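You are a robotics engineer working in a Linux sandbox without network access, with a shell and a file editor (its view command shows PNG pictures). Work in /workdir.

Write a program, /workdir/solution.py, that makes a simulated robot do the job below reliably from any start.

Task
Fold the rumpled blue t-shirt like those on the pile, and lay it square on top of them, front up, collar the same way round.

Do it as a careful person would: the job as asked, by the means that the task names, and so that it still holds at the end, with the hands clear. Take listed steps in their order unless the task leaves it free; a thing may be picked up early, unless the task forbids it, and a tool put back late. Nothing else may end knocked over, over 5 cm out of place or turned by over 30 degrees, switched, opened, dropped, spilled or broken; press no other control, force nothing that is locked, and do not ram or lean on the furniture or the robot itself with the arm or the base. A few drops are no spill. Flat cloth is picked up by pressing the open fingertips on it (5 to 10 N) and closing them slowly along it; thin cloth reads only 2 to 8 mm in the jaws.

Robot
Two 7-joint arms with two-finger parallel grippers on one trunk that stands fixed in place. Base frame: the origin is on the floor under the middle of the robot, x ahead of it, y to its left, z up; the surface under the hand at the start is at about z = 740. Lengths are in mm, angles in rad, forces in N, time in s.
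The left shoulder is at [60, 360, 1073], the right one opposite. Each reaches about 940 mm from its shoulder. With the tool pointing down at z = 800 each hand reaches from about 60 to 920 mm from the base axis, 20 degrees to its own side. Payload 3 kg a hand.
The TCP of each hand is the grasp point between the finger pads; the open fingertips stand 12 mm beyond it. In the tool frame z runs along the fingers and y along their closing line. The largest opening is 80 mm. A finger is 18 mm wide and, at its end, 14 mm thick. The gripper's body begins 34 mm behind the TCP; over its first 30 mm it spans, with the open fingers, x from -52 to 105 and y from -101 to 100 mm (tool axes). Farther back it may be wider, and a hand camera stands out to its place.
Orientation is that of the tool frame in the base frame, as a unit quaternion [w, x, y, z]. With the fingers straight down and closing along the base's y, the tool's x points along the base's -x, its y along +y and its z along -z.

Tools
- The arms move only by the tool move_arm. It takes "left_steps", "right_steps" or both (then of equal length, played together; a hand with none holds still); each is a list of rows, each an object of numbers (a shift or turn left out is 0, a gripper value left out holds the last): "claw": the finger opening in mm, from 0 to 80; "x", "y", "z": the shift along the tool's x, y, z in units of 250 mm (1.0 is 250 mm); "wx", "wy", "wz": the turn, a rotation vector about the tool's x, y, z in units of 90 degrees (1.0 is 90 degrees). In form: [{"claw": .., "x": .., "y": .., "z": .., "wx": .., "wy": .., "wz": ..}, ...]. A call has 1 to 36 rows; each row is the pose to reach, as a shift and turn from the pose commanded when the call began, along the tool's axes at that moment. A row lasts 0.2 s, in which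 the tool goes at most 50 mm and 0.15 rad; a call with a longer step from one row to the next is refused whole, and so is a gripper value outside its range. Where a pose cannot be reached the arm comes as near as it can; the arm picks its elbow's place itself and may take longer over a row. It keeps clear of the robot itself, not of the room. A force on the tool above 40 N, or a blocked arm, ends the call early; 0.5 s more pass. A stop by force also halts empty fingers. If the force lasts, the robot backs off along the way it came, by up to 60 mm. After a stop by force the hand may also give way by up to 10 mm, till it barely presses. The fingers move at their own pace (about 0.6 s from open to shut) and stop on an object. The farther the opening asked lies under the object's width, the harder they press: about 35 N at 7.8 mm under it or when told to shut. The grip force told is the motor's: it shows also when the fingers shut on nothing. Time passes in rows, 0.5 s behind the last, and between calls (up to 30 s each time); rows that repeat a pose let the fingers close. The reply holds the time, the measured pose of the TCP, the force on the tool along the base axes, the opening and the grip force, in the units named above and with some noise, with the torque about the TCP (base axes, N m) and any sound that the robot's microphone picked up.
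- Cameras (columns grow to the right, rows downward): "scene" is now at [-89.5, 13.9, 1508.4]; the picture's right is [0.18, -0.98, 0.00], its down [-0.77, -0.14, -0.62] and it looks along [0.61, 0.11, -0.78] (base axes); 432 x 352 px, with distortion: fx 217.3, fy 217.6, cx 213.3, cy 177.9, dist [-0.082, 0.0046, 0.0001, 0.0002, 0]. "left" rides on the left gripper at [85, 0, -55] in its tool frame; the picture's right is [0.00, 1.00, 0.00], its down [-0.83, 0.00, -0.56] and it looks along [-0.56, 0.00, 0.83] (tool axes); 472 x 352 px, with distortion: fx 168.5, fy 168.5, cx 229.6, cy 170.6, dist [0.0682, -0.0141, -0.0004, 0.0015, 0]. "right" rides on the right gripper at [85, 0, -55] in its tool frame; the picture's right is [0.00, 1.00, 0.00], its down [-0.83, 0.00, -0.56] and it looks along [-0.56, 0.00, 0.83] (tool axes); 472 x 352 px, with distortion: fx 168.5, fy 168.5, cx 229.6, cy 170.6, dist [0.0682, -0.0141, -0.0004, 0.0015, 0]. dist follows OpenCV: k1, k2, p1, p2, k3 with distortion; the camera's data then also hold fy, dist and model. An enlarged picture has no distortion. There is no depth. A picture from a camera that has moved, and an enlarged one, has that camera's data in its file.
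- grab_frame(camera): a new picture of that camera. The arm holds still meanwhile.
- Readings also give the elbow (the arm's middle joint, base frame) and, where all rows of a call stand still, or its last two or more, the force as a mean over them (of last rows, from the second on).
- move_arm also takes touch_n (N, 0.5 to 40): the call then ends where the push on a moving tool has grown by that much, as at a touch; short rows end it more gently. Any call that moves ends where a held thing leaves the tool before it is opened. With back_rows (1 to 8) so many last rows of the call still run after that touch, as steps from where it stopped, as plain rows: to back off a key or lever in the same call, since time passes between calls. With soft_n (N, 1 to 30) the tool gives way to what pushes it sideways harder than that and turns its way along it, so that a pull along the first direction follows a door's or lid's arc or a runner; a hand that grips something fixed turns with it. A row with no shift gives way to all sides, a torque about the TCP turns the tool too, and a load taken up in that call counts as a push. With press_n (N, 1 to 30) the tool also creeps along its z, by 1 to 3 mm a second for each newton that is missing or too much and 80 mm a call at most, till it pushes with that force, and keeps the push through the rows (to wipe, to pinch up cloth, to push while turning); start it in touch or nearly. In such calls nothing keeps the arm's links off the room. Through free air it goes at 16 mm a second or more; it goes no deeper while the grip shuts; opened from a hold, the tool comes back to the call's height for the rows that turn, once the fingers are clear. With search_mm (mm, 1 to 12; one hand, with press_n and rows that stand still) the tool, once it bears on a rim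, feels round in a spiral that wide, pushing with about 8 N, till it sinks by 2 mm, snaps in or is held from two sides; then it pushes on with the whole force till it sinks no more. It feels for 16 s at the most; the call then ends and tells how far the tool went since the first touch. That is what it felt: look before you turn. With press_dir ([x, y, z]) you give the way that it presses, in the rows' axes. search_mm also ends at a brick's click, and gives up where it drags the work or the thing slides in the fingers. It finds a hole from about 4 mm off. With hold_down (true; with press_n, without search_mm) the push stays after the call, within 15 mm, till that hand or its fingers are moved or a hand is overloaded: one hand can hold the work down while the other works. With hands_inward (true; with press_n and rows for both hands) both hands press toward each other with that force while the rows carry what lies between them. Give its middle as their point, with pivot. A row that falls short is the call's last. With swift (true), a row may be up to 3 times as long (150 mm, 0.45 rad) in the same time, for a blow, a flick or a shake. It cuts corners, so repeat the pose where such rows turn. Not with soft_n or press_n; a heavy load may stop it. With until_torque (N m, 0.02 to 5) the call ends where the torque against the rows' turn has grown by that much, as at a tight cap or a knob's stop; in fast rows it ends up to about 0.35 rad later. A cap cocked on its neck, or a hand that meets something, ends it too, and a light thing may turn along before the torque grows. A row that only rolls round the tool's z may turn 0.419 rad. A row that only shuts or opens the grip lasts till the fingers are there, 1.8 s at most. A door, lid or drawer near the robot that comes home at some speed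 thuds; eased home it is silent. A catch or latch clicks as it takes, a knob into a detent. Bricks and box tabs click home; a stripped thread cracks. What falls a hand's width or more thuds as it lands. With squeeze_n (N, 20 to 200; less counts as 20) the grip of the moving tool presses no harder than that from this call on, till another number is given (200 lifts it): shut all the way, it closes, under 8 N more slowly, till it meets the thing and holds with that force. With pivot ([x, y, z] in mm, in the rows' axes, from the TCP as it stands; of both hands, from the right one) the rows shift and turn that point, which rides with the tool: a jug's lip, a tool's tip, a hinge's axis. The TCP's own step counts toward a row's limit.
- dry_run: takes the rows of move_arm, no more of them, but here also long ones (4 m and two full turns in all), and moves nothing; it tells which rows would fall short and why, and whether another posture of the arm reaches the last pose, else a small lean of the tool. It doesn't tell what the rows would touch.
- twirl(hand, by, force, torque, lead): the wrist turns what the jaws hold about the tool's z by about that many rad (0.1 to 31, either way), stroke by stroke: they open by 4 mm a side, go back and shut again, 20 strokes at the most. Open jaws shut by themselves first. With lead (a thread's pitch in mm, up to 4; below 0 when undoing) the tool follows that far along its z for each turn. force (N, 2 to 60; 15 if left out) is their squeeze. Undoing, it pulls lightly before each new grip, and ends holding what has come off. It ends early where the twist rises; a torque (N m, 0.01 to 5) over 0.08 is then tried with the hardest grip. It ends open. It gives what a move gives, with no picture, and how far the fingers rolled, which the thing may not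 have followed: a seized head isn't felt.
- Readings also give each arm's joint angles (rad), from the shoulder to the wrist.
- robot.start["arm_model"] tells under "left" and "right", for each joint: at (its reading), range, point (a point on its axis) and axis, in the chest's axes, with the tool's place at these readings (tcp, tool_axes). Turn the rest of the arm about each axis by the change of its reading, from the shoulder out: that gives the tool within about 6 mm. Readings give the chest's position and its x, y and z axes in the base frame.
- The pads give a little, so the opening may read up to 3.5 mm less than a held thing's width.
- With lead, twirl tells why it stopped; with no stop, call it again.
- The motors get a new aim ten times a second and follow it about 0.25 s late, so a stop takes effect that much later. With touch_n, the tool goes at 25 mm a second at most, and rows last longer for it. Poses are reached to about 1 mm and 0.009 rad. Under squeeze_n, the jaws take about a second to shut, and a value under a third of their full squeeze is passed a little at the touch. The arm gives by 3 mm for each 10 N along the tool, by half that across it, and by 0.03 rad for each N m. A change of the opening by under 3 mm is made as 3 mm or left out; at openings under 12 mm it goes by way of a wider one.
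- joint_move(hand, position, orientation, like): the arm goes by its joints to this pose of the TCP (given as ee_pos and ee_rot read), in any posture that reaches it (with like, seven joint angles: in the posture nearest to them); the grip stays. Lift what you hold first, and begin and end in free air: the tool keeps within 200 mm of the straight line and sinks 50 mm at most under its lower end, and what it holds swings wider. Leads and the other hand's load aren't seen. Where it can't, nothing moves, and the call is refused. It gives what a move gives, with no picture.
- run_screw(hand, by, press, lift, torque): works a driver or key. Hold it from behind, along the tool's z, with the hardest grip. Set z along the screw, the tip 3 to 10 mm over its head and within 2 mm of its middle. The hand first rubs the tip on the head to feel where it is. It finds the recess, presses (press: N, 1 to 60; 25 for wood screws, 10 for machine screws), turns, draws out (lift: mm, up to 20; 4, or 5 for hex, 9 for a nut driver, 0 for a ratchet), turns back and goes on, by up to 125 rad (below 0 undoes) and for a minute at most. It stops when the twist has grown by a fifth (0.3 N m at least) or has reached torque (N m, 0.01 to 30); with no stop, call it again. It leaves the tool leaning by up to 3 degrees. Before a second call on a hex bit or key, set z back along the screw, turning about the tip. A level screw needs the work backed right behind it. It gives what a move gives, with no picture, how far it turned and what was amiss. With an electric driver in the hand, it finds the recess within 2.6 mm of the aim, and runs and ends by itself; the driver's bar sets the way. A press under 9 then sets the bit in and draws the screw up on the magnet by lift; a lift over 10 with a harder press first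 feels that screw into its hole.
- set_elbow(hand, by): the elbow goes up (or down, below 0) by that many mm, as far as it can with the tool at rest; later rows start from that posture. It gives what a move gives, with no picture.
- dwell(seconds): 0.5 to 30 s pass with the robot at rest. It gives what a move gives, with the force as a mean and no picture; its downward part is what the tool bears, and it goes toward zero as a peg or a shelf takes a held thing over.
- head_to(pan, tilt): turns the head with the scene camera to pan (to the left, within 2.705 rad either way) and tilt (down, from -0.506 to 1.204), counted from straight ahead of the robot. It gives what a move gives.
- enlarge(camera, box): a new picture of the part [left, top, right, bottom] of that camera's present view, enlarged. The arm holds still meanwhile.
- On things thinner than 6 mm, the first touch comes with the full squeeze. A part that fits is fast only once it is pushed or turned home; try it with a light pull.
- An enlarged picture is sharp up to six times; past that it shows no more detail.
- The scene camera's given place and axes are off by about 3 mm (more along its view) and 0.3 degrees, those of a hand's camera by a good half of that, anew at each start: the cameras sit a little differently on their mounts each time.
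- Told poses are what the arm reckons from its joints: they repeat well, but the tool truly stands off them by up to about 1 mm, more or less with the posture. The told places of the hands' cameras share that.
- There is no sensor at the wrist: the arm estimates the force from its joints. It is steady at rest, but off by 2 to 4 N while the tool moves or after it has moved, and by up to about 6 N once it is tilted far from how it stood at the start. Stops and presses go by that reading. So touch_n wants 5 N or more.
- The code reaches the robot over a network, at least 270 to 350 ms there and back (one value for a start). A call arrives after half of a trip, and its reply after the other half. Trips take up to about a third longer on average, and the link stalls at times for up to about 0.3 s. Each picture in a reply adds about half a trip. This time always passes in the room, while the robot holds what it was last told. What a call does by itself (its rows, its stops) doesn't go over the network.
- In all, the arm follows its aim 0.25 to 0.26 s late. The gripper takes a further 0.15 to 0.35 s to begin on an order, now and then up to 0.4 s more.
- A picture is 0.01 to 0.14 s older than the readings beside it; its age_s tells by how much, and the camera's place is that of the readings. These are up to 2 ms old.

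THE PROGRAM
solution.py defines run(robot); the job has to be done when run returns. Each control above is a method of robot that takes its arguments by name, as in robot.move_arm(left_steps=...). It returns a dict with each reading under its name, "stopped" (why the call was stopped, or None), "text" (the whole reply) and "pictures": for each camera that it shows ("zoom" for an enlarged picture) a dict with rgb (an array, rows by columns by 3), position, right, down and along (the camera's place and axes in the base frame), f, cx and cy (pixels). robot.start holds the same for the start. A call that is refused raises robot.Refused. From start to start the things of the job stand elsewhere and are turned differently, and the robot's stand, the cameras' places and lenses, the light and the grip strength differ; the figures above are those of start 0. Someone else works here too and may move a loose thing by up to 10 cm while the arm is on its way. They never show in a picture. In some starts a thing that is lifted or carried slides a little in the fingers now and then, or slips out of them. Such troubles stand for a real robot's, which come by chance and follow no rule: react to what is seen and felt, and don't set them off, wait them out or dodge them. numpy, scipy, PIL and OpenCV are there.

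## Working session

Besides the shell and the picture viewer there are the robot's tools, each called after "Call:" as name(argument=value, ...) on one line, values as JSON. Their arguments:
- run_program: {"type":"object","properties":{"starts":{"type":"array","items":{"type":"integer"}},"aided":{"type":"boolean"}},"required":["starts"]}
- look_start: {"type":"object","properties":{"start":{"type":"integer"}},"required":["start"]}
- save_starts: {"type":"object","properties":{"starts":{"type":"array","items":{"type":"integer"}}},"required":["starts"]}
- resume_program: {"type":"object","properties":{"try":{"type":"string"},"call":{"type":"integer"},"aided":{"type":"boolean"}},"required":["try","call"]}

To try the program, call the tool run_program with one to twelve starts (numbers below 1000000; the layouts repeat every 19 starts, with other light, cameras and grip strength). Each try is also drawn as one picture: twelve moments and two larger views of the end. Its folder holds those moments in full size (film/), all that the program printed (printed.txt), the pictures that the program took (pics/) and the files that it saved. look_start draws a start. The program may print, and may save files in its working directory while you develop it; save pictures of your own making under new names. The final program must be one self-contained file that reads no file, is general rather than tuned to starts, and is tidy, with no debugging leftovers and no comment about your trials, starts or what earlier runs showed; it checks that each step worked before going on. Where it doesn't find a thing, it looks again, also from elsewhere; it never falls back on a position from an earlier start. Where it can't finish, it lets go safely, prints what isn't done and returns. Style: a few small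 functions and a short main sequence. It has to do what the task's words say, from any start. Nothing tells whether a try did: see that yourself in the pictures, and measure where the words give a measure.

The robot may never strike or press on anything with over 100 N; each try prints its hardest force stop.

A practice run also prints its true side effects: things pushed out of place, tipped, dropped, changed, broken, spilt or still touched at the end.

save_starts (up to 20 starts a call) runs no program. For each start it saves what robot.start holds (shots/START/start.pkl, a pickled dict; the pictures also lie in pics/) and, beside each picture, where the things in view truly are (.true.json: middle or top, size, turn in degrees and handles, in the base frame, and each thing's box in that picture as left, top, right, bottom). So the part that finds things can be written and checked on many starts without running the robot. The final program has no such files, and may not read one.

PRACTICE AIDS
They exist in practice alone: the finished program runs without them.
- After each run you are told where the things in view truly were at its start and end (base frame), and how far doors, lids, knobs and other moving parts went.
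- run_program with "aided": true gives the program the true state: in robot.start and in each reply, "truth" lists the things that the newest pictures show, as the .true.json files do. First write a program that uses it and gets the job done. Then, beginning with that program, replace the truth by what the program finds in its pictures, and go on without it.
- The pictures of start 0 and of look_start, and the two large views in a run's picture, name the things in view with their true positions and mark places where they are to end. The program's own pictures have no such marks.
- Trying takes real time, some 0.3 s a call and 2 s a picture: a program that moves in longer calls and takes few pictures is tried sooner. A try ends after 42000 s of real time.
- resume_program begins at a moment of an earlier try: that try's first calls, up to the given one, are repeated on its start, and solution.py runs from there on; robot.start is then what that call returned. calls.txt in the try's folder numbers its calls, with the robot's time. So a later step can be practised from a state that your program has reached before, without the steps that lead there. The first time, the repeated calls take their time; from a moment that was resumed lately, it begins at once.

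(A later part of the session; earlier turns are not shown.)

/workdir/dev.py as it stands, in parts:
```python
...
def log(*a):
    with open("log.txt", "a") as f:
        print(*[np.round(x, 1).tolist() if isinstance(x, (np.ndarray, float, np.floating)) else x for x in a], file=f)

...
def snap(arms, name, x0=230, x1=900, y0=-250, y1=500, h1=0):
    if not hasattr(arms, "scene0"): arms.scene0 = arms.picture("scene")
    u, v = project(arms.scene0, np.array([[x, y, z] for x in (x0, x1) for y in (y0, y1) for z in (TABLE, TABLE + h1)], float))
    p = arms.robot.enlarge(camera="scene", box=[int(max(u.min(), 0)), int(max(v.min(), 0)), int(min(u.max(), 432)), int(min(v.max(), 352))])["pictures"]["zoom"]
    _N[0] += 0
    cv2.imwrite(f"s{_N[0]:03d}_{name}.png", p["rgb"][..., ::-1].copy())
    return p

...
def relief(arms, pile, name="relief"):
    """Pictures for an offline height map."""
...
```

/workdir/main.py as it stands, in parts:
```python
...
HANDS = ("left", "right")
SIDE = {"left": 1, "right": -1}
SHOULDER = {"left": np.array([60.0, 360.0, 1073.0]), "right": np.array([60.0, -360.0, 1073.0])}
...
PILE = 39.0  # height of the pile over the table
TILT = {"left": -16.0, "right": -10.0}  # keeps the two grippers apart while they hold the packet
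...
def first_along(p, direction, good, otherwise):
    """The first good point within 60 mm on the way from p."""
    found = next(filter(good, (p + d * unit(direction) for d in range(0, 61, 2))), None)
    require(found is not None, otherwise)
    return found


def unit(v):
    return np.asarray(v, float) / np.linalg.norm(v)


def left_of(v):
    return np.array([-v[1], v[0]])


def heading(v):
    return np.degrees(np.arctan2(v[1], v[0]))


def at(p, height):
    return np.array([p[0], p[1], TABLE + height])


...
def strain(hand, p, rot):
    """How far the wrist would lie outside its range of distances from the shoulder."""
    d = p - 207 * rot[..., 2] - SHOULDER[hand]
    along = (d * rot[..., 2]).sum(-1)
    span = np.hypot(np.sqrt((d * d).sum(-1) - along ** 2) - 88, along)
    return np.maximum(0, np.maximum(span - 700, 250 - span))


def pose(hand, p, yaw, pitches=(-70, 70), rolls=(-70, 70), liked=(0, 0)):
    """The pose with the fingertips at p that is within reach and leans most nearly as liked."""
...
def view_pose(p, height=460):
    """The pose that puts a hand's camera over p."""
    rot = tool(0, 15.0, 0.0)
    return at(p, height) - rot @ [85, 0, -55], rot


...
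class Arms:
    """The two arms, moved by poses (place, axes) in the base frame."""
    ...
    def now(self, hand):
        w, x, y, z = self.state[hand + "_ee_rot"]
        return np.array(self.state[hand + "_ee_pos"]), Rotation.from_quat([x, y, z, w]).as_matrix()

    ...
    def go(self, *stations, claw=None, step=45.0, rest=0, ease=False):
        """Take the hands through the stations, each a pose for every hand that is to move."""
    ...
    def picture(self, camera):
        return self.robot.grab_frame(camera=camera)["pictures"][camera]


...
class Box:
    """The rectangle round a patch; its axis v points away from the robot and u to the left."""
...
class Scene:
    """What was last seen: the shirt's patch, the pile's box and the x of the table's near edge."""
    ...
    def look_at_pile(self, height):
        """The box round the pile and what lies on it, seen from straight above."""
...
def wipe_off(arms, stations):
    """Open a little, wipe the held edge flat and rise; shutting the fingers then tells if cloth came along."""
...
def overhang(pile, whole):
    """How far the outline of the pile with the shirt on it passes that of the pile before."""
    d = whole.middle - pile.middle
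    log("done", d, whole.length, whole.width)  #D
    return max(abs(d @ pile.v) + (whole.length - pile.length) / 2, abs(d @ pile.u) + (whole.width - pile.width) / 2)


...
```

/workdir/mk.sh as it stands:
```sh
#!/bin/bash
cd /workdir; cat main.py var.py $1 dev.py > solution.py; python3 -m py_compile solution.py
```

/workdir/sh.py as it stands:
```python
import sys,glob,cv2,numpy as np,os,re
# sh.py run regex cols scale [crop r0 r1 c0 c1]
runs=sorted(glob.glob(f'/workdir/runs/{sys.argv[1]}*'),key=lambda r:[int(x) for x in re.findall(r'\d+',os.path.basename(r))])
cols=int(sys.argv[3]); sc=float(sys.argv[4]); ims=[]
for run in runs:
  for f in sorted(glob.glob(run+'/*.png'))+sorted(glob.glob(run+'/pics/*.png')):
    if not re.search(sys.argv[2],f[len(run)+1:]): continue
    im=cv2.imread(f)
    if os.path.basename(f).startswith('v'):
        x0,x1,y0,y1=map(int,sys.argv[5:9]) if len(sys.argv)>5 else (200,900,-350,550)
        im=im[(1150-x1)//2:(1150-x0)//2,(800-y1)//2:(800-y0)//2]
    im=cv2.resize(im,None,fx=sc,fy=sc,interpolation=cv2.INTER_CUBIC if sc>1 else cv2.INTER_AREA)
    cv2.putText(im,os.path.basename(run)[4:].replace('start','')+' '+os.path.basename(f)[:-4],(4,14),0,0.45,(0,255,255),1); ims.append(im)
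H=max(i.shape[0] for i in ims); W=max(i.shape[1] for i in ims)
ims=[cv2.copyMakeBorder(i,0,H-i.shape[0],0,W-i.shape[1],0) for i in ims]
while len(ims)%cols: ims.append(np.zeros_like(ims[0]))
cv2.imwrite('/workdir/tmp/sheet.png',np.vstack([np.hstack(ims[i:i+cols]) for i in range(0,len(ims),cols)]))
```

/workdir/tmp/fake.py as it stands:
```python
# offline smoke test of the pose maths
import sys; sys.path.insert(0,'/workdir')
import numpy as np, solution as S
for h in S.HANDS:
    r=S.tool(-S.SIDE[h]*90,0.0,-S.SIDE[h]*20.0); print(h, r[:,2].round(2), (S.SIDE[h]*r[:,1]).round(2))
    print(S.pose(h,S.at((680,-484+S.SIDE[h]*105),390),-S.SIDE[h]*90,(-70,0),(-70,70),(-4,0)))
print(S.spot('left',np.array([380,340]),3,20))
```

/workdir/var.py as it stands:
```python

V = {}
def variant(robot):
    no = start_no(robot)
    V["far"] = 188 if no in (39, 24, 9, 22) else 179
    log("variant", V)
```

```bash
cd /workdir; python3 sum.py 030 | cut -c1-420; echo; python3 sum.py 031 | cut -c1-420
```

```text
0: miss:False P 376 289 272 edges [[144,143,143,140,138],[-140,-145,-143,-142,-138]] o6.8/7.1 skew -0.0 far [168.9,5.0] done [6.1, -3.3] 370.2 302.5 done [6.0, -2.3] 370.2 300.8 
     necks [535,51,810][712,-384,787][733,-384,788][718,-384,787][724,-384,787][719,-384,787][714,-382,777][713,-381,777] sleeves [561,-411,780][531,-342,780] top_z: 816
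1: miss:True !!MISSED test !!MISSED test P 376 300 279 edges [[153,147,146,145,135],[-143,-145,-150,-149,-147]] o6.7/6.7 skew 6.3 far [169.0,4.0] done [7.9, 6.0] 371.7 329.7 done [8.5, 7.1] 368.2 323.8 
     necks [544,83,808][665,-367,787][673,-368,788][664,-368,787][669,-368,787][662,-370,778][662,-369,778] sleeves [501,-363,780][458,-189,771] top_z: 823
2: miss:True !!MISSED test !!MISSED test P 386 312 292 edges [[158,162,162,164,158],[-142,-144,-146,-144,-140]] o6.2/6.8 skew -8.3 far [169.0,4.0] done [2.6, 45.7] 350.0 392.0 !!<run_path>.Failed: the shirt did not come to lie on the pile 
     necks [512,76,825][753,-391,797][747,-391,797][759,-391,797][752,-391,797][758,-391,797][730,-388,781] sleeves [605,-404,780][480,-225,747] top_z: 838
6: miss:False P 380 292 276 edges [[139,138,139,138,133],[-144,-148,-151,-152,-149]] o8.2/7.8 skew 8.4 far [169.0,4.0] done [3.3, 9.1] 382.0 298.0 done [2.4, 8.6] 376.5 297.1 
     necks [536,57,824][651,-371,801][671,-371,802][655,-371,801][667,-371,802][657,-371,801][648,-367,781][647,-367,781] sleeves [482,-481,780][502,-373,780] top_z: 819
10: miss:False P 378 292 273 edges [[143,146,146,141,138],[-143,-143,-144,-141,-138]] o6.7/7.7 skew 1.0 far [169.0,4.0] done [9.5, 3.5] 372.8 309.0 done [10.0, 2.2] 371.4 310.1 
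     necks [540,81,822][763,-372,800][755,-372,800][765,-372,800][759,-372,800][762,-372,800][756,-374,781][757,-375,781] sleeves [594,-401,783][580,-340,785] top_z: 814
12: miss:False P 381 292 276 edges [[144,142,141,137,133],[-148,-148,-151,-149,-145]] !!MISSED the left hand does not hold the cloth P 376 298 276 edges [[143,142,140,138,136],[-153,-152,-154,-152,-146]] o7.6/7.6 skew 5.7 far [169.0,2.3] done [4.4, -5.3] 371.1 305.5 done [4.4, -3.1] 371.2 305.9 
     necks [524,40,820][672,-480,799][656,-479,798][665,-480,798][660,-479,798][662,-479,798][646,-476,781][647,-477,781] sleeves [492,-511,784][498,-468,780] top_z: 812
13: miss:False P 376 292 272 edges [[145,147,147,144,142],[-139,-142,-144,-142,-135]] o6.2/8.5 skew -3.0 far [157.0,20.0] done [-7.1, 12.9] 360.4 300.2 done [-6.6, 9.2] 357.7 296.5 
     necks [535,31,827][691,-453,805][692,-453,806][685,-453,805][693,-453,806][686,-453,805][682,-460,781][681,-460,781] sleeves [521,-530,780][541,-442,780] top_z: 817
14: miss:False P 374 292 275 edges [[139,141,145,142,140],[-145,-147,-148,-144,-138]] o8.2/7.9 skew 0.1 far [169.0,4.0] done [-18.0, 3.6] 377.6 297.7 done [-17.2, 3.1] 381.4 296.0 
     necks [532,101,821][654,-333,800][666,-333,801][655,-333,800][669,-333,801][621,-315,781][622,-315,781] sleeves [520,-426,780][430,-280,787] top_z: 816
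15: miss:False P 374 291 267 edges [[142,141,143,142,139],[-147,-146,-144,-136,-131]] o6.9/7.5 skew -3.8 far [169.0,4.1] done [-3.1, 7.0] 374.0 304.0 done [-1.1, 3.0] 370.0 300.0 
     necks [544,22,823][719,-429,803][709,-428,803][714,-428,803][708,-429,803][713,-429,803][690,-427,781][691,-427,781] sleeves [556,-508,780][541,-416,784] top_z: 813
32: miss:False P 374 292 275 edges [[141,145,146,143,143],[-147,-148,-146,-143,-137]] o7.2/7.2 skew -2.6 far [155.8,21.6] done [0.8, 11.6] 365.2 299.0 done [-0.1, 8.2] 364.0 294.0 
     necks [537,41,819][709,-463,798][705,-463,798][708,-463,798][683,-471,783][684,-474,783] sleeves [527,-530,780][521,-404,780] top_z: 815
43: miss:False P 382 282 266 edges [[136,132,135,137,135],[-146,-142,-143,-139,-135]] o7.0/6.2 skew 0.3 far [168.9,5.1] done [9.0, -1.1] 372.6 290.9 done [7.1, 1.6] 370.0 290.0 
     necks [530,39,809][675,-430,787][667,-430,786][672,-430,786][669,-430,786][659,-429,781][656,-427,781] sleeves [520,-466,780][514,-335,780] top_z: 817
62: miss:False P 381 290 269 edges [[144,142,145,144,142],[-145,-142,-141,-137,-132]] o7.4/7.4 skew -4.2 far [169.0,4.1] done [8.0, 10.6] 371.8 303.2 done [7.1, 8.3] 372.3 299.9 
     necks [524,27,808][662,-424,785][665,-424,785][668,-424,785][664,-421,777][662,-420,778] sleeves [498,-505,780][477,-389,780] top_z: 815

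1: far:179 P 370 300 284 edges [[153,151,151,151,147],[-143,-141,-147,-145,-141]] o7.3/7.3 skew -3.0 far [179.0,1.2] done [-6.9, -3.1] 372.0 308.0 done [-8.9, -0.1] 376.0 306.0 
     necks [657,-345,792][661,-345,792][639,-343,781][637,-343,781] sleeves [499,-361,780][506,-318,784] top_z: 818
2: far:179 P 377 298 278 edges [[153,151,151,147,144],[-137,-141,-145,-145,-138]] o7.0/7.5 skew -2.5 far [179.0,1.1] done [-0.1, -5.6] 363.9 309.1 done [1.3, -5.2] 360.5 308.6 
     necks [749,-412,787][750,-412,787][735,-411,781][735,-410,781] sleeves [602,-433,781][607,-341,780] top_z: 818
8: far:179 P 376 288 258 edges [[141,142,143,140,137],[-144,-143,-140,-134,-126]] o6.1/7.4 skew -5.6 far [179.0,2.5] done [-6.4, -12.8] 352.1 311.1 done [-6.4, -8.4] 350.8 310.2 
     necks [655,-397,801][657,-397,801][632,-395,781][631,-394,781] sleeves [504,-422,780][500,-388,786] top_z: 817
9: far:188 P 378 294 277 edges [[144,147,148,147,144],[-144,-145,-144,-141,-138]] !!MISSED the right hand does not hold the cloth P 366 294 278 edges [[146,146,146,143,137],[-146,-148,-144,-145,-141]] o7.3/7.0 skew 1.5 far [188.0,1.3] done [-17.0, -1.2] 378.6 298.2 done [-14.5, -1.3] 376.2 298.3 
     necks [670,-387,800][671,-387,800][621,-373,781] sleeves [511,-472,780][461,-353,786] top_z: 816
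14: far:179 P 378 292 277 edges [[146,145,145,142,137],[-144,-145,-147,-146,-145]] o7.3/7.6 skew 3.5 far [179.0,2.7] done [2.6, 0.3] 362.1 300.4 done [4.2, 0.5] 358.4 301.9 
     necks [655,-320,794][659,-321,794][640,-334,781][639,-334,781] sleeves [537,-449,780][496,-309,780] top_z: 818
17: far:179 P 374 291 276 edges [[142,142,141,141,137],[-140,-146,-147,-149,-143]] o6.5/7.4 skew 2.9 far [179.0,1.3] done [8.7, -2.1] 366.7 314.6 done [8.0, 1.1] 376.0 304.0 
     necks [680,-475,802][679,-475,802][649,-471,781][650,-471,781] sleeves [494,-537,780][502,-374,780] top_z: 816
20: far:179 !!MISSED the right hand does not hold the cloth !!MISSED the right hand does not hold the cloth !!MISSED the right hand does not hold the cloth
22: far:188 P 379 299 277 edges [[148,150,151,149,146],[-148,-144,-144,-141,-137]] !!MISSED the right hand does not hold the cloth P 373 302 277 edges [[150,150,148,149,145],[-149,-146,-144,-140,-136]] o7.7/7.3 skew -3.6 far [188.0,2.1] done [-3.7, -6.7] 372.0 288.7 done [-3.3, -6.5] 368.0 289.5 
     necks [677,-487,799][676,-487,799][640,-495,781][639,-493,781] sleeves [510,-581,780][474,-410,782] top_z: 816
24: far:188 P 372 297 280 edges [[149,152,153,152,148],[-146,-145,-144,-141,-134]] o7.2/7.2 skew -7.2 far [188.0,1.3] done [-3.5, 2.1] 366.0 308.0 done [-3.5, 2.1] 362.0 304.0 
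     necks [653,-426,784][655,-426,784][638,-422,781][638,-423,781] sleeves [486,-469,780][503,-362,780] top_z: 817
39: far:188 P 378 294 277 edges [[141,147,146,146,142],[-143,-145,-147,-146,-140]] o7.6/7.6 skew -0.8 far [188.0,-0.4] done [-2.5, 2.6] 354.2 312.5 done [0.4, 4.8] 358.0 306.0 
     necks [659,-326,792][658,-327,792][639,-322,781][638,-321,781] sleeves [501,-456,780][462,-270,780] top_z: 822
51: far:179 !!stopped"] or "a hand fell %.0f mm short of its place" % miss) !!<run_path>.Failed: a hand fell 320 mm short of its place
70: far:179 P 374 294 273 edges [[148,143,144,141,136],[-142,-145,-148,-147,-140]] o6.8/7.0 skew 3.0 far [164.5,19.8] done [-0.7, 6.2] 351.2 307.6 done [-1.5, 4.2] 347.5 304.8 
     necks [687,-473,785][688,-473,784][670,-477,781][668,-477,781] sleeves [574,-551,780][535,-442,780] top_z: 818
```

```bash
cd /workdir; python3 relief.py 031 3 0.75 | cut -c1-200; cp tmp/relief.png tmp/relief031.png; python3 relief.py 030 3 0.75 | cut -c1-200; cp tmp/relief.png tmp/relief030.png
```

```text
1 far-8 near-4 L+2 R+12 | h 22 sd 6.9 max 38 steep 11% | L 138 142 144 145 142 141 129 | R 141 146 146 147 153 149 131
2 far-17 near-5 L+0 R+11 | h 24 sd 7.4 max 40 steep 13% | L 133 140 140 143 142 139 109 | R 142 149 152 154 151 146 145
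8 far-22 near+1 L+1 R+17 | h 24 sd 6.7 max 36 steep 15% | L 128 134 138 141 140 137 102 | R 132 142 148 150 159 150 120
9 far-16 near+11 L+5 R-1 | h 25 sd 7.4 max 40 steep 10% | L 130 136 139 146 148 140 103 | R 139 142 139 140 139 127 127
14 far-8 near-5 L+5 R-2 | h 22 sd 7.2 max 38 steep 9% | L 126 138 141 141 147 144 130 | R 120 137 140 138 141 135 131
17 far-2 near-8 L+4 R+3 | h 23 sd 7.8 max 36 steep 4% | L 133 136 142 147 145 139 130 | R 123 138 140 141 140 146 141
22 far-17 near+4 L-5 R+4 | h 23 sd 7.1 max 36 steep 7% | L 131 134 135 134 134 138 129 | R 139 142 144 147 145 132 129
24 far-25 near+1 L+6 R+0 | h 26 sd 7.9 max 38 steep 14% | L 137 140 146 148 148 140 125 | R 137 142 140 139 140 140 128
39 far-16 near-4 L+10 R-7 | h 24 sd 9.6 max 42 steep 15% | L 144 149 149 150 153 143 135 | R 105 133 132 132 135 127 121
70 far-21 near-6 L+12 R-1 | h 25 sd 8.2 max 40 steep 8% | L 134 139 146 151 155 152 143 | R  79 139 139 142 137 131 122
0 far-6 near-3 L+1 R+2 | h 23 sd 6.8 max 36 steep 3% | L 128 137 140 143 144 134 125 | R 139 141 144 142 144 141 133
1 far+7 near-7 L+17 R+12 | h 22 sd 7.2 max 38 steep 12% | L 105 129 153 156 141 106  97 | R 143 147 149 152 155 149 137
6 far+5 near-4 L+8 R-6 | h 23 sd 8.1 max 40 steep 9% | L 136 146 149 149 148 151 142 | R 134 137 136 133 133 131 124
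10 far+5 near-11 L+9 R+3 | h 23 sd 6.8 max 35 steep 4% | L 131 137 145 148 151 148 142 | R 140 143 145 145 146 136 131
12 far-6 near-5 L+2 R+8 | h 21 sd 5.8 max 32 steep 4% | L 137 137 140 145 139 136 130 | R 134 140 145 148 151 148 142
13 far-23 near+6 L+13 R-2 | h 26 sd 7.8 max 40 steep 14% | L 137 143 149 155 155 152 131 | R 136 138 133 130 127 129 100
14 far-20 near+12 L+6 R-4 | h 22 sd 7.9 max 35 steep 10% | L 139 140 143 145 149 140 127 | R 128 137 137 139 139 133 121
15 far-7 near-2 L+9 R+1 | h 23 sd 6.1 max 34 steep 5% | L 132 137 147 152 149 144 125 | R 135 142 144 142 142 133 127
32 far-8 near-1 L+7 R-5 | h 22 sd 7.0 max 35 steep 6% | L 135 141 147 150 148 138 135 | R 134 137 138 138 132 131 123
43 far+5 near-8 L+1 R-1 | h 23 sd 8.5 max 38 steep 11% | L 132 137 140 140 143 135 128 | R 135 132 132 138 138 142 138
62 far+1 near-7 L+9 R-4 | h 27 sd 8.1 max 40 steep 11% | L 133 140 148 151 151 145 146 | R 131 137 139 131 128 130 124
```

```bash
cd /workdir; cat ex/fake.py; ls ex | tail -30; grep -n "" runs/031_start9/calls.txt | sed -n 55,90p | cut -c1-150; grep -n "length\|package\|pile " runs/031_start9/log.txt | cut -c1-250; cat ex/$(ls -t ex | grep '^e' | head -1)
```

```text
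def fake(robot, pile, centre, size=(370, 306)):
    arms = Arms(robot); scene = Scene(arms)
    scene.pile = Box(np.array([[pile[0] + a * size[0] / 2, pile[1] + b * size[1] / 2] for a in (-1, 1) for b in (-1, 1)]))
    scene.centre = np.array(centre, float)
    return arms, scene
common.py
e1.py
e2.py
e20.py
e21.py
e22.py
e22b.py
e23.py
e23b.py
e24.py
e25.py
e26.py
e27.py
e28.py
e3.py
e30.py
e31.py
e32.py
e4.py
e5.py
e6.py
fake.py
main_013.py
main_029.py
main_v22.py
q1.py
q2.py
55:55 122.9 s move_arm
56:56 123.2 s grab_frame
57:57 123.7 s grab_frame
58:58 125.9 s move_arm
59:59 135.0 s move_arm
60:60 137.1 s move_arm
61:61 143.2 s move_arm
62:62 144.6 s move_arm
63:63 148.0 s move_arm
64:64 150.1 s move_arm
65:65 150.4 s grab_frame
66:66 150.9 s grab_frame
67:67 153.5 s move_arm
68:68 153.8 s grab_frame
69:69 157.8 s move_arm
70:70 158.2 s grab_frame
71:71 158.7 s grab_frame
72:72 160.8 s move_arm
73:73 170.0 s move_arm
74:74 171.6 s move_arm
75:75 179.2 s move_arm
76:76 179.6 s grab_frame
77:77 180.0 s enlarge
78:78 185.4 s move_arm
79:79 191.5 s move_arm
80:80 193.3 s move_arm
81:81 195.2 s move_arm
82:82 196.7 s move_arm
83:83 199.7 s move_arm
84:84 203.9 s move_arm
85:85 206.0 s move_arm
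86:86 206.4 s grab_frame
87:87 209.8 s move_arm
88:88 212.0 s move_arm
89:89 214.6 s move_arm
90:90 216.9 s move_arm
24:left length 378.0 v 0.0 neck [276.3, 115.4] ends [232.5, -255.5] out [294.6, 311.4]
40:right length 377.3 v -0.7 neck [276.5, 116.0] ends [146.2, -250.6] out [153.1, 310.6]
56:package 378.0 294.0 277.8 edges [[144, 147, 148, 147, 144], [-144, -145, -144, -141, -138]]
58:pile [469.1, -384.7] 0.9 359.7 286.1
71:package 366.0 294.0 278.0 edges [[146, 146, 146, 143, 137], [-146, -148, -144, -145, -141]]
73:pile [468.1, -384.2] 1.0 357.6 285.3
80:length 315.1 skew 1.5 far [188.0, 1.3]

def fake(robot, pile, centre, size=(370, 306)):
    arms = Arms(robot); scene = Scene(arms)
    scene.pile = Box(np.array([[pile[0] + a * size[0] / 2, pile[1] + b * size[1] / 2] for a in (-1, 1) for b in (-1, 1)]))
    scene.centre = np.array(centre, float)
    return arms, scene

def pinch(arms, scene, grips, opening, thick):
    above = [{h: kind(h, p, z, yaw) for h, (p, yaw, kind) in grips.items()} for z in (110, 50, thick + 3)]
    arms.go(above[0], claw=opening, rest=1)
    arms.go(*above[1:], step=25)
    def tell():
        for h in HANDS: log(h, "y axis z %.1f deg" % np.degrees(np.arcsin(arms.now(h)[1][2, 1])), "x axis z %.1f" % np.degrees(np.arcsin(arms.now(h)[1][2, 0])), arms.state[h + "_wrist_force"], arms.state[h + "_moment"])
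        zoom(arms, "p", (150, 190, 310, 310))
    arms.claw(HANDS, [opening] * 9 + [0, 0], press_n=9); tell()
    lift_off(arms); tell()
    raise Failed("end")

def run(robot):
    arms, scene = fake(robot, (480, -342), (460, 140))
    scene.survey()
    fold_side(arms, scene, 0, "left")
```

View /workdir/tmp/relief031.png

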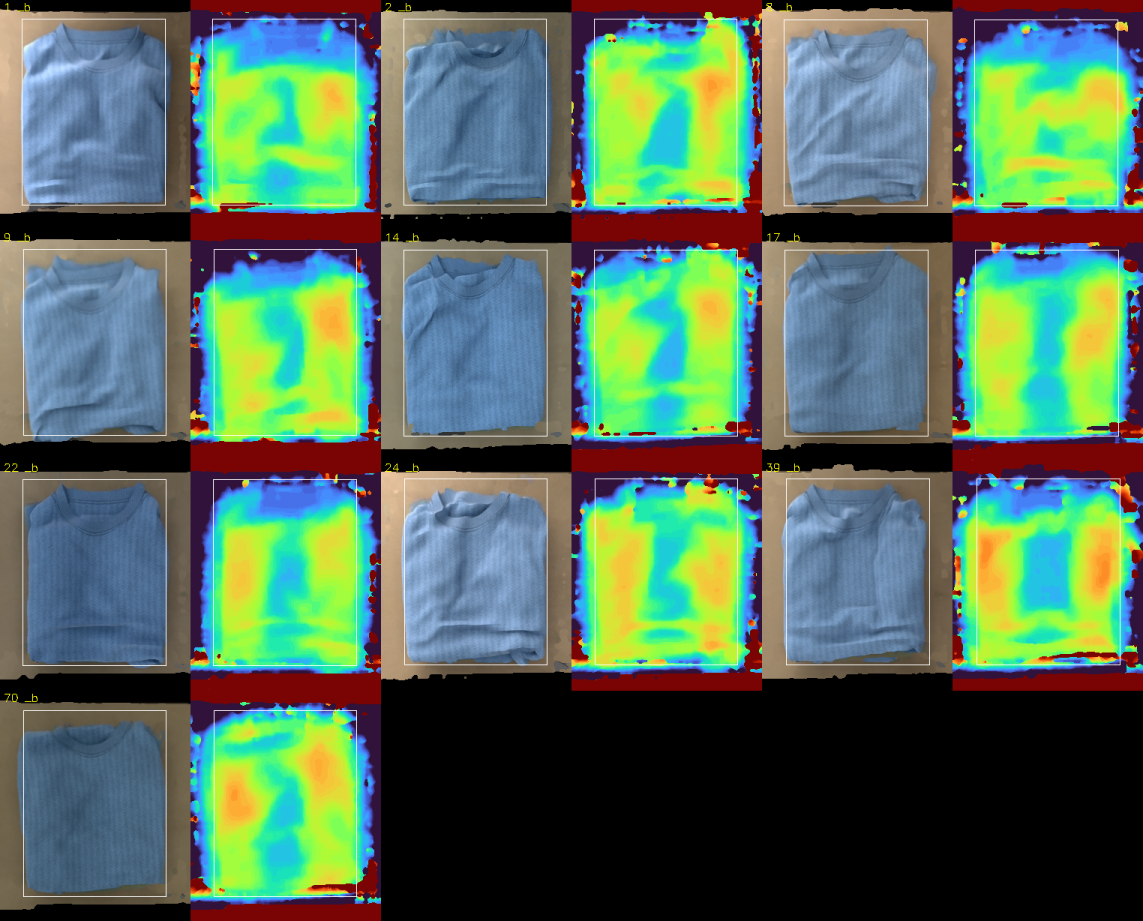

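View /workdir/tmp/relief030.png

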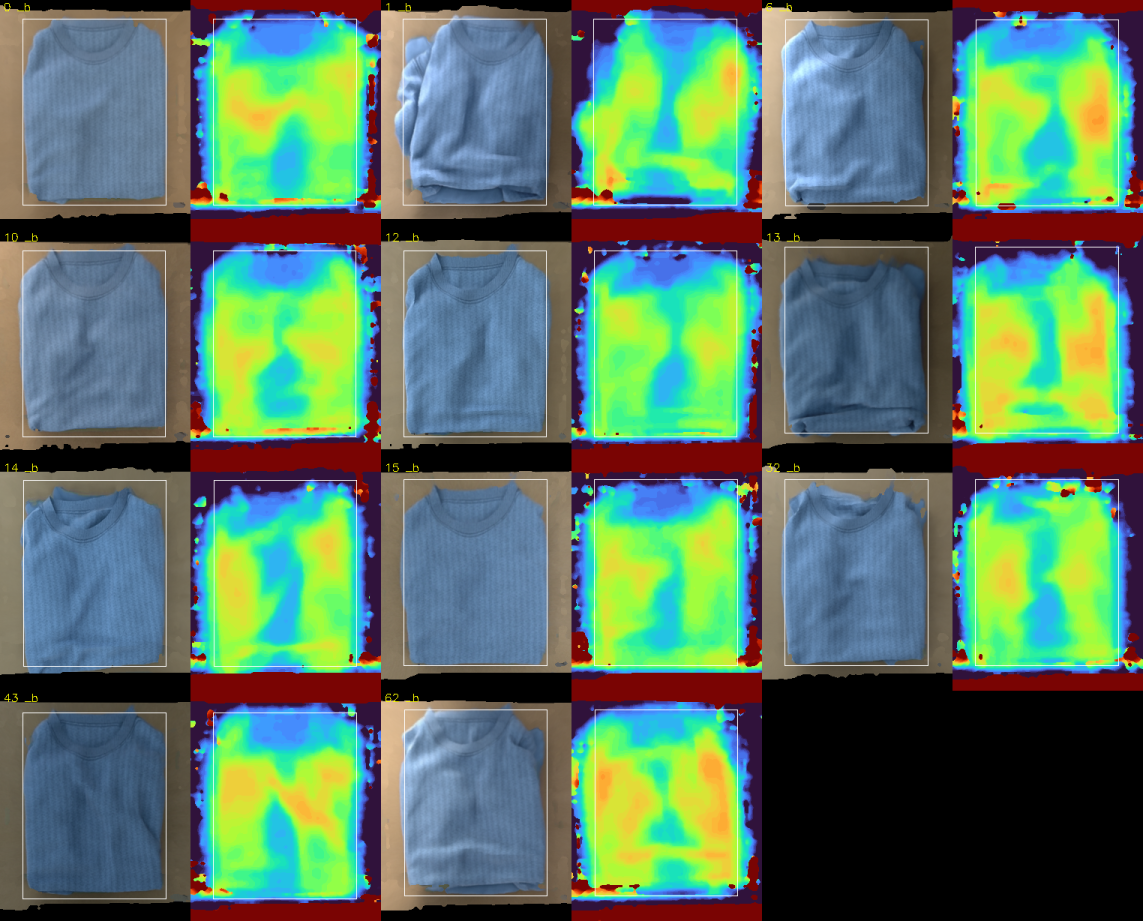

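```bash
cd /workdir; for s in 24 17 22; do echo == $s; grep -n "length\|package\|pile " runs/031_start$s/log.txt | cut -c1-200; sed -n 55,72p runs/031_start$s/calls.txt | tr '\n' ';'; echo; done; grep -A14 "^length" runs/031_start24/log.txt | cut -c1-330; cat ex/e30.py | head -60
```

```text
== 24
24:left length 370.9 v -0.4 neck [292.0, 72.3] ends [252.0, -236.0] out [306.5, 289.7]
40:right length 372.9 v -1.9 neck [291.9, 74.6] ends [144.7, -226.9] out [151.9, 289.5]
56:package 372.7 297.0 280.1 edges [[149, 152, 153, 152, 148], [-146, -145, -144, -141, -134]]
58:pile [466.5, -434.1] 1.0 360.6 285.2
65:length 326.4 skew -7.2 far [188.0, 1.3]
55 109.9 s move_arm;56 110.3 s grab_frame;57 110.8 s grab_frame;58 113.0 s move_arm;59 117.5 s move_arm;60 119.3 s move_arm;61 126.4 s move_arm;62 126.7 s grab_frame;63 127.3 s enlarge;64 132.7 s move_arm;65 134.4 s move_arm;66 136.3 s move_arm;67 138.4 s move_arm;68 139.8 s move_arm;69 142.3 s move_arm;70 145.8 s move_arm;71 147.1 s move_arm;72 147.5 s grab_frame;
== 17
24:left length 378.5 v 0.4 neck [282.3, 64.4] ends [245.6, -244.6] out [294.9, 307.1]
40:right length 376.2 v -0.1 neck [283.2, 63.7] ends [138.8, -239.2] out [144.7, 305.5]
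56:package 374.9 291.8 276.0 edges [[142, 142, 141, 141, 137], [-140, -146, -147, -149, -143]]
58:pile [470.0, -485.1] 1.0 357.6 283.4
65:length 331.5 skew 2.9 far [179.0, 1.3]
55 120.5 s move_arm;56 121.0 s grab_frame;57 121.7 s grab_frame;58 123.9 s move_arm;59 133.1 s move_arm;60 134.8 s move_arm;61 142.9 s move_arm;62 143.3 s grab_frame;63 143.8 s enlarge;64 149.5 s move_arm;65 155.8 s move_arm;66 157.7 s move_arm;67 159.1 s move_arm;68 160.7 s move_arm;69 163.7 s move_arm;70 168.3 s move_arm;71 169.6 s move_arm;72 170.1 s grab_frame;
== 22
24:left length 380.7 v -1.1 neck [277.2, 84.5] ends [243.9, -248.2] out [297.8, 306.5]
40:right length 378.8 v -1.1 neck [277.2, 84.3] ends [142.6, -243.1] out [150.1, 306.0]
57:package 379.5 299.1 277.7 edges [[148, 150, 151, 149, 146], [-148, -144, -144, -141, -137]]
59:pile [468.7, -483.8] 0.5 357.6 282.4
73:package 373.7 302.0 277.9 edges [[150, 150, 148, 149, 145], [-149, -146, -144, -140, -136]]
75:pile [468.2, -484.7] 1.3 356.7 283.9
82:length 324.4 skew -3.6 far [188.0, 2.1]
55 115.2 s grab_frame;56 119.3 s move_arm;57 119.7 s grab_frame;58 120.3 s grab_frame;59 122.5 s move_arm;60 131.7 s move_arm;61 134.0 s move_arm;62 140.1 s move_arm;63 141.6 s move_arm;64 145.3 s move_arm;65 147.4 s move_arm;66 149.9 s joint_move;67 150.4 s grab_frame;68 150.9 s grab_frame;69 154.7 s move_arm;70 155.0 s grab_frame;71 159.0 s move_arm;72 159.4 s grab_frame;
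length 326.4 skew -7.2 far [188.0, 1.3]
#61 move_arm t=126.4/1457 l[648,-315,1144] F-0.8 o6.5 q[0.7,0.9,0.2,0.9,-0.4,0.6,-0.5] r[653,-546,1149] F0.3 o6.8 q[0.2,0.0,-0.6,1.9,0.4,1.0,-2.1]
   truth {centre: [650, -435, 990], corners: [[592, -317, 812], [604, -568, 827], [669, -572, 1130], [659, -291, 1120]], top_z: 1167, own_corners: [[667, -380, 925], [645, -491, 937], [620, -447, 902], [623, -419, 901]], lies_open: 07, neck: [653, -426, 784]}
   truth {centre: [650, -435, 990], corners: [[593, -318, 812], [604, -569, 827], [669, -572, 1130], [659, -291, 1120]], top_z: 1167, own_corners: [[668, -380, 925], [645, -491, 937], [619, -447, 903], [623, -420, 901]], lies_open: 07, neck: [655, -426, 784]}
#64 move_arm t=132.7/1595 l[331,-318,814] F1.4 o6.5 q[0.9,0.8,0.3,1.6,-0.3,0.4,-0.2] r[334,-548,814] F2.2 o6.8 q[0.0,0.1,-0.6,2.8,0.5,0.4,-2.6]
#65 move_arm t=134.4/1641 l[330,-317,812] F0.1 o23.4 q[0.9,0.8,0.3,1.6,-0.3,0.4,-0.2] r[333,-547,814] F0.5 o23.8 q[0.0,0.1,-0.6,2.8,0.5,0.4,-2.6]
#66 move_arm t=136.3/1681 l[281,-320,812] F-0.5 o23.8 q[0.9,0.8,0.3,1.7,-0.3,0.4,-0.1] r[285,-551,812] F-0.1 o23.8 q[-0.1,0.0,-0.7,2.9,0.5,0.5,-2.8]
#67 move_arm t=138.4/1704 l[281,-321,866] F-1.0 o23.4 q[0.9,0.7,0.4,1.7,-0.3,0.5,-0.2] r[285,-552,865] F-0.3 o23.8 q[-0.2,-0.2,-0.7,2.9,0.1,0.7,-2.5]
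#68 move_arm t=139.8/1705 l[281,-321,865] F-1.0 o0.0 q[0.9,0.7,0.4,1.7,-0.3,0.5,-0.2] r[285,-552,865] F-0.2 o0.0 q[-0.2,-0.2,-0.7,2.9,0.1,0.7,-2.5]
#69 move_arm t=142.3/1706 l[460,-317,1092] F-1.2 o49.7 q[0.7,0.7,0.4,1.1,-0.2,1.1,-0.5] r[464,-546,1093] F0.8 o49.7 q[-0.1,-0.3,-0.4,2.3,0.0,1.2,-2.0]
#70 move_arm t=145.8/1708 l[518,250,1126] F-0.9 o49.7 q[0.1,-0.1,0.1,2.0,0.1,1.5,0.2] r[534,-435,1125] F0.2 o49.7 q[-0.1,-0.1,-0.0,2.0,-0.0,1.5,-0.1]
#71 move_arm t=147.1/1709 l[518,250,1125] F-1.0 o49.7 q[0.1,-0.1,0.1,2.0,0.1,1.5,0.2] r[515,-434,1125] F0.9 o49.7 q[-0.1,-0.1,-0.0,2.0,-0.0,1.5,-0.1]
   truth {centre: [455, -429, 795], corners: [[299, -301, 795], [302, -566, 802], [624, -564, 786], [593, -293, 796]], top_z: 826, own_corners: [[530, -387, 789], [504, -494, 784], [487, -470, 780], [503, -362, 780]], lies_open: 0.27, neck: [638, -422, 781]}
done [-3.5, 2.1] 366.0 308.0
#73 move_arm t=151.0/1732 l[518,250,1125] F-0.8 o49.7 q[0.1,-0.1,0.1,2.0,0.1,1.5,0.2] r[350,-436,850] F-0.9 o32.8 q[-0.2,-0.1,-0.1,2.9,-0.1,0.6,-0.2]

def fake(robot, pile, centre, size=(370, 306)):
    arms = Arms(robot); scene = Scene(arms)
    scene.pile = Box(np.array([[pile[0] + a * size[0] / 2, pile[1] + b * size[1] / 2] for a in (-1, 1) for b in (-1, 1)]))
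    scene.centre = np.array(centre, float)
    return arms, scene

_play = Arms.play
def play(self, tracks, claws=(None,) * ROWS, **options):
    if len(next(iter(tracks.values()))) > 12 and self.holds("left"):
        rows = {h + "_steps": self.rows(h, t, claws) for h, t in tracks.items()}
        log("DRY", self.robot.r.dry_run(**rows)["text"][:1500])
        for h, t in tracks.items(): log(h, np.array([p for p, r in t]))
        try: _play(self, tracks, claws, **options)
        finally: log("TEXT", self.state["text"]); snap(self, "stuck", 200, 900, -450, 300, 500)
    else:
        _play(self, tracks, claws, **options)
Arms.play = play

def run(robot):
    arms, scene = fake(robot, (530, -490), (508, 70))
    scene.survey()
    fold_side(arms, scene, 0, "right")
```

```bash
cd /workdir; cat > ex/e33t.py <<'E'

def fake(robot, pile, centre, size=(358, 284)):
    arms = Arms(robot); scene = Scene(arms)
    c, s = np.cos(np.radians(1)), np.sin(np.radians(1))
    scene.pile = Box(np.array([np.array(pile) + a * size[0] / 2 * np.array([c, s]) + b * size[1] / 2 * np.array([-s, c]) for a in (-1, 1) for b in (-1, 1)]))
    scene.centre = np.array(centre, float)
    return arms, scene

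def run(robot):
    P = dict(far=169, hover=12, ease=True, trace=False, lean=20, near=-134,
             path=((15, 17), (57, 57), (150, 150), (215, 222), (262, 295), (280, 326), (300, 330)), nlean=3)
    P.update(PARAMS)
    log("variant", PARAMS)
    arms, scene = fake(robot, P["pile"], (460, 70))
    length = P["length"]
    tips = {h: arms.now(h)[0] + 12 * arms.now(h)[1][:, 2] for h in HANDS}
    grip = (tips["left"] + tips["right"])[:2] / 2
    half = np.linalg.norm((tips["left"] - tips["right"])[:2]) / 2 + 3
    v = -left_of(unit((tips["left"] - tips["right"])[:2]))

    def held(p, z, v, lean=0, rolls=(-70, 70)):
        return {h: pose(h, at(p + SIDE[h] * half * left_of(v), z), heading(v) - SIDE[h] * 90, (-70, TILT[h]), rolls, (TILT[h], SIDE[h] * lean)) for h in HANDS}

    pile, hang = scene.pile, PILE + length + 20
    far, near = pile.middle + P["far"] * pile.v + pile.u, pile.middle + P["near"] * pile.v + 2 * pile.u
    far = first_along(far, SHOULDER["left"][:2] - far, lambda p: strain("left", *held(p, hang, pile.v)["left"]) < 16, "the pile is out of reach")
    lift = held(grip - 15 * v, 70, v, -20), held(grip - 110 * v, 250, v, -10), held(np.array([520, grip[1] - 40]), length + 90, v)
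    v = pile.v
    log("length", length, "skew", 0, "far", far - pile.middle)
    arms.go(*lift, held(far - 70 * v, hang + P["hover"] + 28, v, P["lean"] / 2), held(far, hang + P["hover"], v, P["lean"]), step=42, rest=1, ease=P["ease"])
    arms.picture("scene")
    path = [(far + (near - far) * x / 300, hang - (hang - PILE - 22) * z / 330) for x, z in P["path"]]
    n = P["nlean"]
    stations = [held(p, z, v, P["lean"]) for p, z in path[:n]] + [held(p, z, v, 0, (0, 0)) for p, z in path[n:]]
    if P["trace"]:
        for st in stations:
            arms.go(st, step=25); arms.picture("scene"); arms.picture("left"); arms.picture("right")
            snap(arms, "lay", pile.middle[0] - 200, pile.middle[0] + 220, pile.middle[1] - 170, pile.middle[1] + 170, 150)
    else:
        arms.go(*stations, step=25); arms.picture("scene")
    wipe_off(arms, [held(near - x * v, PILE + z, v, 0, (0, 0)) for x, z in ((0, 22), (6, 21), (50, 21), (50, 75))])
    arms.go(held(near + 50 * v, PILE + 150, v), held(near + 130 * v, 340, v), claw=50)
    arms.go({"left": view_pose(np.array([450, 250])), "right": view_pose(pile.middle)})
    overhang(pile, scene.look_at_pile(45))
    relief(arms, pile, "relief_b")
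E
cat > mkp.sh <<'E'
#!/bin/bash
cd /workdir; (echo "PARAMS = dict($2)"; cat $1) > ex/cur.py; ./mk.sh ex/cur.py
E
chmod +x mkp.sh; ./mkp.sh ex/e33t.py 'pile=(466.5,-434.1), length=326.4, far=169, trace=True'
```

```text
(no output)
```

Call:
resume_program(try="031_start24", call=60, aided=true)

```text
start 24: the program ran to its end; ended at 183 s after 54 calls; force stops 0; side effects: none; picture: runs/037_start24/film.png
truly, at the start (base frame, mm): blue t-shirt middle [536.0, 43.0, 751.0], its own corners (two of the hem, then the upper outer ends) [[287.0, 271.0, 742.0], [296.0, -171.0, 741.0], [677.0, -214.0, 763.0], [678.0, 277.0, 741.0]], the middle of its top edge [694.0, 31.0, 742.0], 56% lying open; folded blue t-shirt middle [474.0, -434.0, 769.0], turned -89.0 degrees; folded blue t-shirt middle [491.0, -429.0, 749.0], turned -91.0 degrees
truly, at the end (base frame, mm): blue t-shirt middle [452.0, -433.0, 795.0], its own corners (two of the hem, then the upper outer ends) [[517.0, -396.0, 796.0], [503.0, -491.0, 784.0], [479.0, -466.0, 782.0], [492.0, -382.0, 780.0]], the middle of its top edge [616.0, -418.0, 781.0], 27% lying open; folded blue t-shirt middle [474.0, -434.0, 769.0], turned -89.0 degrees; folded blue t-shirt middle [491.0, -429.0, 749.0], turned -91.0 degrees
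```

```bash
cd /workdir; grep -v "grab_frame\|enlarge" runs/037_start24/log.txt | sed 's/ q\[[^]]*\]//g; s/own_corners.*lies_open/lo/' | cut -c1-260 | head -60; python3 sh.py 037 'lay' 4 0.6
```

```text
variant {'pile': (466.5, -434.1), 'length': 326.4, 'far': 169, 'trace': True}
length 326.4 skew 0 far [169.0, 3.9]
#1 move_arm t=126.4/665 l[628,-315,1144] F-0.6 o6.5 r[634,-542,1149] F0.5 o6.8
   truth {centre: [632, -432, 989], corners: [[579, -312, 809], [582, -564, 827], [649, -568, 1130], [639, -289, 1122]], top_z: 1167, lo: 07, neck: [634, -421, 784]}
#3 move_arm t=128.2/682 l[613,-315,1118] F-0.1 o6.5 r[618,-543,1119] F0.9 o6.8
   truth {centre: [620, -429, 961], corners: [[588, -302, 877], [592, -562, 794], [634, -569, 1100], [622, -288, 1097]], top_z: 1137, lo: 07, neck: [628, -420, 781]}
   truth {centre: [619, -429, 961], corners: [[588, -301, 877], [592, -562, 794], [634, -569, 1100], [623, -288, 1097]], top_z: 1137, lo: 07, neck: [628, -420, 781]}
   truth {centre: [620, -429, 961], corners: [[588, -301, 877], [592, -562, 794], [640, -561, 982], [623, -288, 1097]], top_z: 1137, lo: 07, neck: [628, -420, 781]}
   truth {centre: [620, -429, 961], corners: [[588, -301, 877], [592, -562, 794], [640, -561, 982], [622, -288, 1097]], top_z: 1137, lo: 07, neck: [628, -420, 781]}
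   truth {centre: [620, -429, 961], corners: [[588, -301, 877], [592, -562, 794], [634, -569, 1100], [623, -288, 1097]], top_z: 1137, lo: 07, neck: [628, -420, 781]}
#9 move_arm t=132.4/722 l[572,-317,1081] F-0.8 o6.5 r[576,-544,1081] F0.8 o6.8
   truth {centre: [581, -428, 924], corners: [[548, -299, 843], [564, -559, 874], [643, -534, 792], [600, -292, 803]], top_z: 1098, lo: 09, neck: [623, -419, 781]}
   truth {centre: [580, -428, 924], corners: [[548, -298, 843], [564, -560, 874], [643, -534, 792], [600, -292, 803]], top_z: 1098, lo: 09, neck: [623, -419, 781]}
   truth {centre: [580, -428, 924], corners: [[548, -298, 843], [564, -560, 874], [643, -534, 792], [600, -292, 803]], top_z: 1098, lo: 09, neck: [623, -419, 781]}
   truth {centre: [580, -428, 924], corners: [[547, -298, 843], [564, -559, 874], [643, -534, 792], [600, -292, 803]], top_z: 1098, lo: 09, neck: [623, -419, 781]}
#14 move_arm t=136.6/764 l[477,-320,989] F0.0 o6.5 r[481,-545,989] F2.0 o6.8
   truth {centre: [508, -432, 854], corners: [[459, -295, 895], [480, -569, 917], [621, -549, 793], [597, -293, 793]], top_z: 1007, lo: 0.15, neck: [619, -417, 781]}
   truth {centre: [508, -432, 853], corners: [[459, -295, 895], [480, -569, 917], [621, -549, 794], [597, -293, 793]], top_z: 1007, lo: 0.15, neck: [619, -417, 781]}
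   truth {centre: [508, -432, 853], corners: [[459, -295, 895], [480, -569, 917], [620, -549, 794], [597, -293, 793]], top_z: 1007, lo: 0.15, neck: [619, -417, 781]}
#19 move_arm t=140.5/812 l[417,-319,919] F-0.3 o6.5 r[420,-545,919] F0.2 o6.5
   truth {centre: [477, -432, 820], corners: [[399, -294, 865], [407, -569, 860], [620, -551, 793], [597, -292, 793]], top_z: 938, lo: 0.19, neck: [617, -416, 781]}
#24 move_arm t=144.3/869 l[370,-320,847] F0.3 o6.5 r[373,-547,848] F1.6 o6.5
   truth {centre: [464, -432, 801], corners: [[365, -292, 823], [367, -575, 822], [611, -561, 794], [597, -292, 793]], top_z: 867, lo: 0.23, neck: [617, -416, 781]}
   truth {centre: [464, -432, 801], corners: [[365, -292, 824], [367, -575, 822], [610, -561, 794], [597, -292, 793]], top_z: 867, lo: 0.23, neck: [617, -416, 781]}
#29 move_arm t=147.6/915 l[350,-320,817] F2.3 o6.5 r[354,-546,817] F2.6 o6.8
   truth {centre: [460, -433, 797], corners: [[346, -291, 795], [353, -575, 790], [610, -562, 794], [597, -292, 793]], top_z: 836, lo: 0.24, neck: [617, -416, 781]}
#34 move_arm t=150.7/966 l[332,-321,812] F1.5 o6.5 r[336,-546,813] F2.0 o6.8
   truth {centre: [453, -432, 796], corners: [[327, -291, 789], [333, -572, 796], [607, -563, 794], [597, -292, 793]], top_z: 832, lo: 0.25, neck: [617, -417, 781]}
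   truth {centre: [453, -432, 796], corners: [[327, -291, 789], [333, -572, 796], [607, -563, 794], [597, -292, 793]], top_z: 832, lo: 0.26, neck: [617, -417, 781]}
#39 move_arm t=158.9/1111 l[331,-321,812] F0.5 o24.5 r[335,-546,812] F1.3 o23.8
#40 move_arm t=161.3/1146 l[280,-321,812] F-0.4 o23.4 r[284,-549,811] F0.4 o23.8
#41 move_arm t=162.6/1161 l[282,-321,865] F0.4 o23.4 r[285,-550,865] F-0.4 o23.8
#42 move_arm t=164.1/1162 l[281,-321,865] F0.4 o0.0 r[285,-550,866] F-0.5 o0.0
#43 move_arm t=167.2/1164 l[460,-319,1092] F-1.0 o50.0 r[464,-545,1092] F0.4 o50.4
#44 move_arm t=171.6/1166 l[516,250,1126] F-1.1 o50.0 r[534,-434,1123] F0.2 o50.4
#45 move_arm t=172.8/1167 l[516,250,1126] F-0.5 o50.0 r[514,-434,1125] F0.6 o50.4
   truth {centre: [452, -433, 795], corners: [[299, -307, 803], [303, -565, 804], [607, -564, 794], [597, -292, 793]], top_z: 829, lo: 0.27, neck: [616, -418, 781]}
done [-6.5, -0.9] 356.0 302.0
#47 move_arm t=175.1/1169 l[516,250,1126] F-1.3 o50.0 r[504,-324,1144] F-0.9 o50.4
#48 move_arm t=177.5/1170 l[516,250,1126] F-1.4 o50.0 r[595,-435,1144] F0.4 o50.4
#49 move_arm t=179.8/1172 l[516,250,1126] F-0.9 o50.0 r[504,-543,1145] F1.4 o50.4
#50 move_arm t=182.1/1173 l[516,250,1126] F-1.0 o50.0 r[424,-434,1145] F0.4 o50.4
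```

View /workdir/tmp/sheet.png

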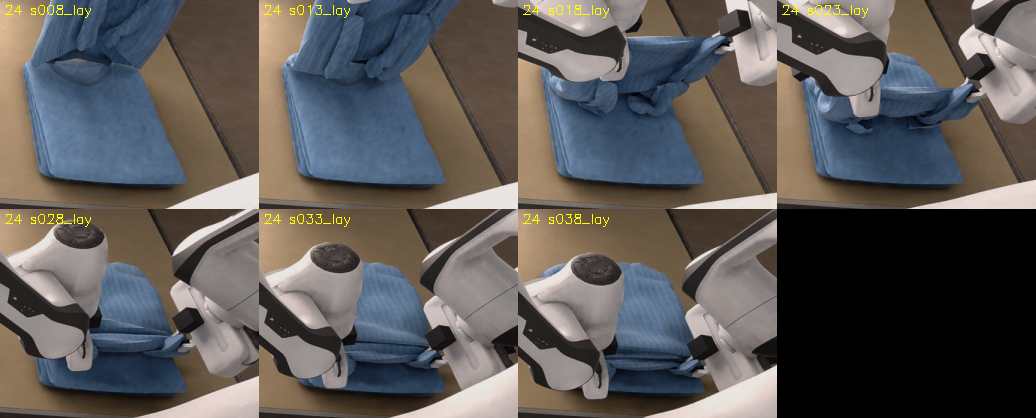

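```bash
cd /workdir; grep -n "neck + 1" ex/main_029.py runs/030_start0/solution.py | cut -c1-220; ./mkp.sh ex/e33t.py 'pile=(466.5,-434.1), length=326.4, far=172, hover=30'
```

```text
ex/main_029.py:385:    arms.go(held(edge + 420, 258), held(neck + 244, 168), held(neck + 126, 48), held(neck + 110, 13), step=35)
ex/main_029.py:387:    scene.centre = np.array([neck + 170, lane])
runs/030_start0/solution.py:389:    arms.go(held(edge + 420, 258), held(neck + 250, 168), held(neck + 132, 48), held(neck + 116, 13), step=35)
runs/030_start0/solution.py:390:    scene.centre = np.array([neck + 170, lane])
```

Call:
resume_program(try="031_start24", call=60, aided=true)

```text
start 24: the program ran to its end; ended at 158 s after 20 calls; force stops 0; side effects: none; picture: runs/038_start24/film.png
truly, at the start (base frame, mm): blue t-shirt middle [536.0, 43.0, 751.0], its own corners (two of the hem, then the upper outer ends) [[287.0, 271.0, 742.0], [296.0, -171.0, 741.0], [677.0, -214.0, 763.0], [678.0, 277.0, 741.0]], the middle of its top edge [694.0, 31.0, 742.0], 56% lying open; folded blue t-shirt middle [474.0, -434.0, 769.0], turned -89.0 degrees; folded blue t-shirt middle [491.0, -429.0, 749.0], turned -91.0 degrees
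truly, at the end (base frame, mm): blue t-shirt middle [450.0, -427.0, 798.0], its own corners (two of the hem, then the upper outer ends) [[529.0, -404.0, 791.0], [501.0, -486.0, 783.0], [481.0, -462.0, 781.0], [491.0, -370.0, 780.0]], the middle of its top edge [638.0, -418.0, 783.0], 26% lying open; folded blue t-shirt middle [474.0, -434.0, 769.0], turned -89.0 degrees; folded blue t-shirt middle [491.0, -429.0, 749.0], turned -91.0 degrees
```

```bash
cd /workdir; cat > tr.sh <<'E'
#!/bin/bash
for r in /workdir/runs/$1*; do grep -v "grab_frame\|enlarge" $r/log.txt | grep "variant\|truth\|done\|MISS\|Fail" | sed 's/ q\[[^]]*\]//g; s/own_corners.*lies_open/lo/; s/centre: [^]]*\], //' | cut -c1-200; done
E
chmod +x tr.sh; ./tr.sh 038; python3 relief.py 038 3 0.75
```

```text
variant {'pile': (466.5, -434.1), 'length': 326.4, 'far': 172, 'hover': 30}
   truth {corners: [[580, -322, 828], [586, -563, 844], [653, -568, 1147], [643, -290, 1138]], top_z: 1184, lo: 07, neck: [647, -421, 800]}
   truth {corners: [[326, -290, 791], [332, -572, 796], [589, -566, 781], [622, -352, 786]], top_z: 837, lo: 0.24, neck: [638, -418, 785]}
   truth {corners: [[298, -306, 805], [304, -566, 804], [589, -566, 781], [622, -352, 786]], top_z: 837, lo: 0.26, neck: [638, -418, 783]}
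done [-7.8, 5.6] 359.8 297.6
24 far-24 near+6 L+2 R-4 | h 36 sd 10.1 max 59 steep 18% | L 136 140 143 142 139 136  70 | R 134 137 133 130 137 131 116
```

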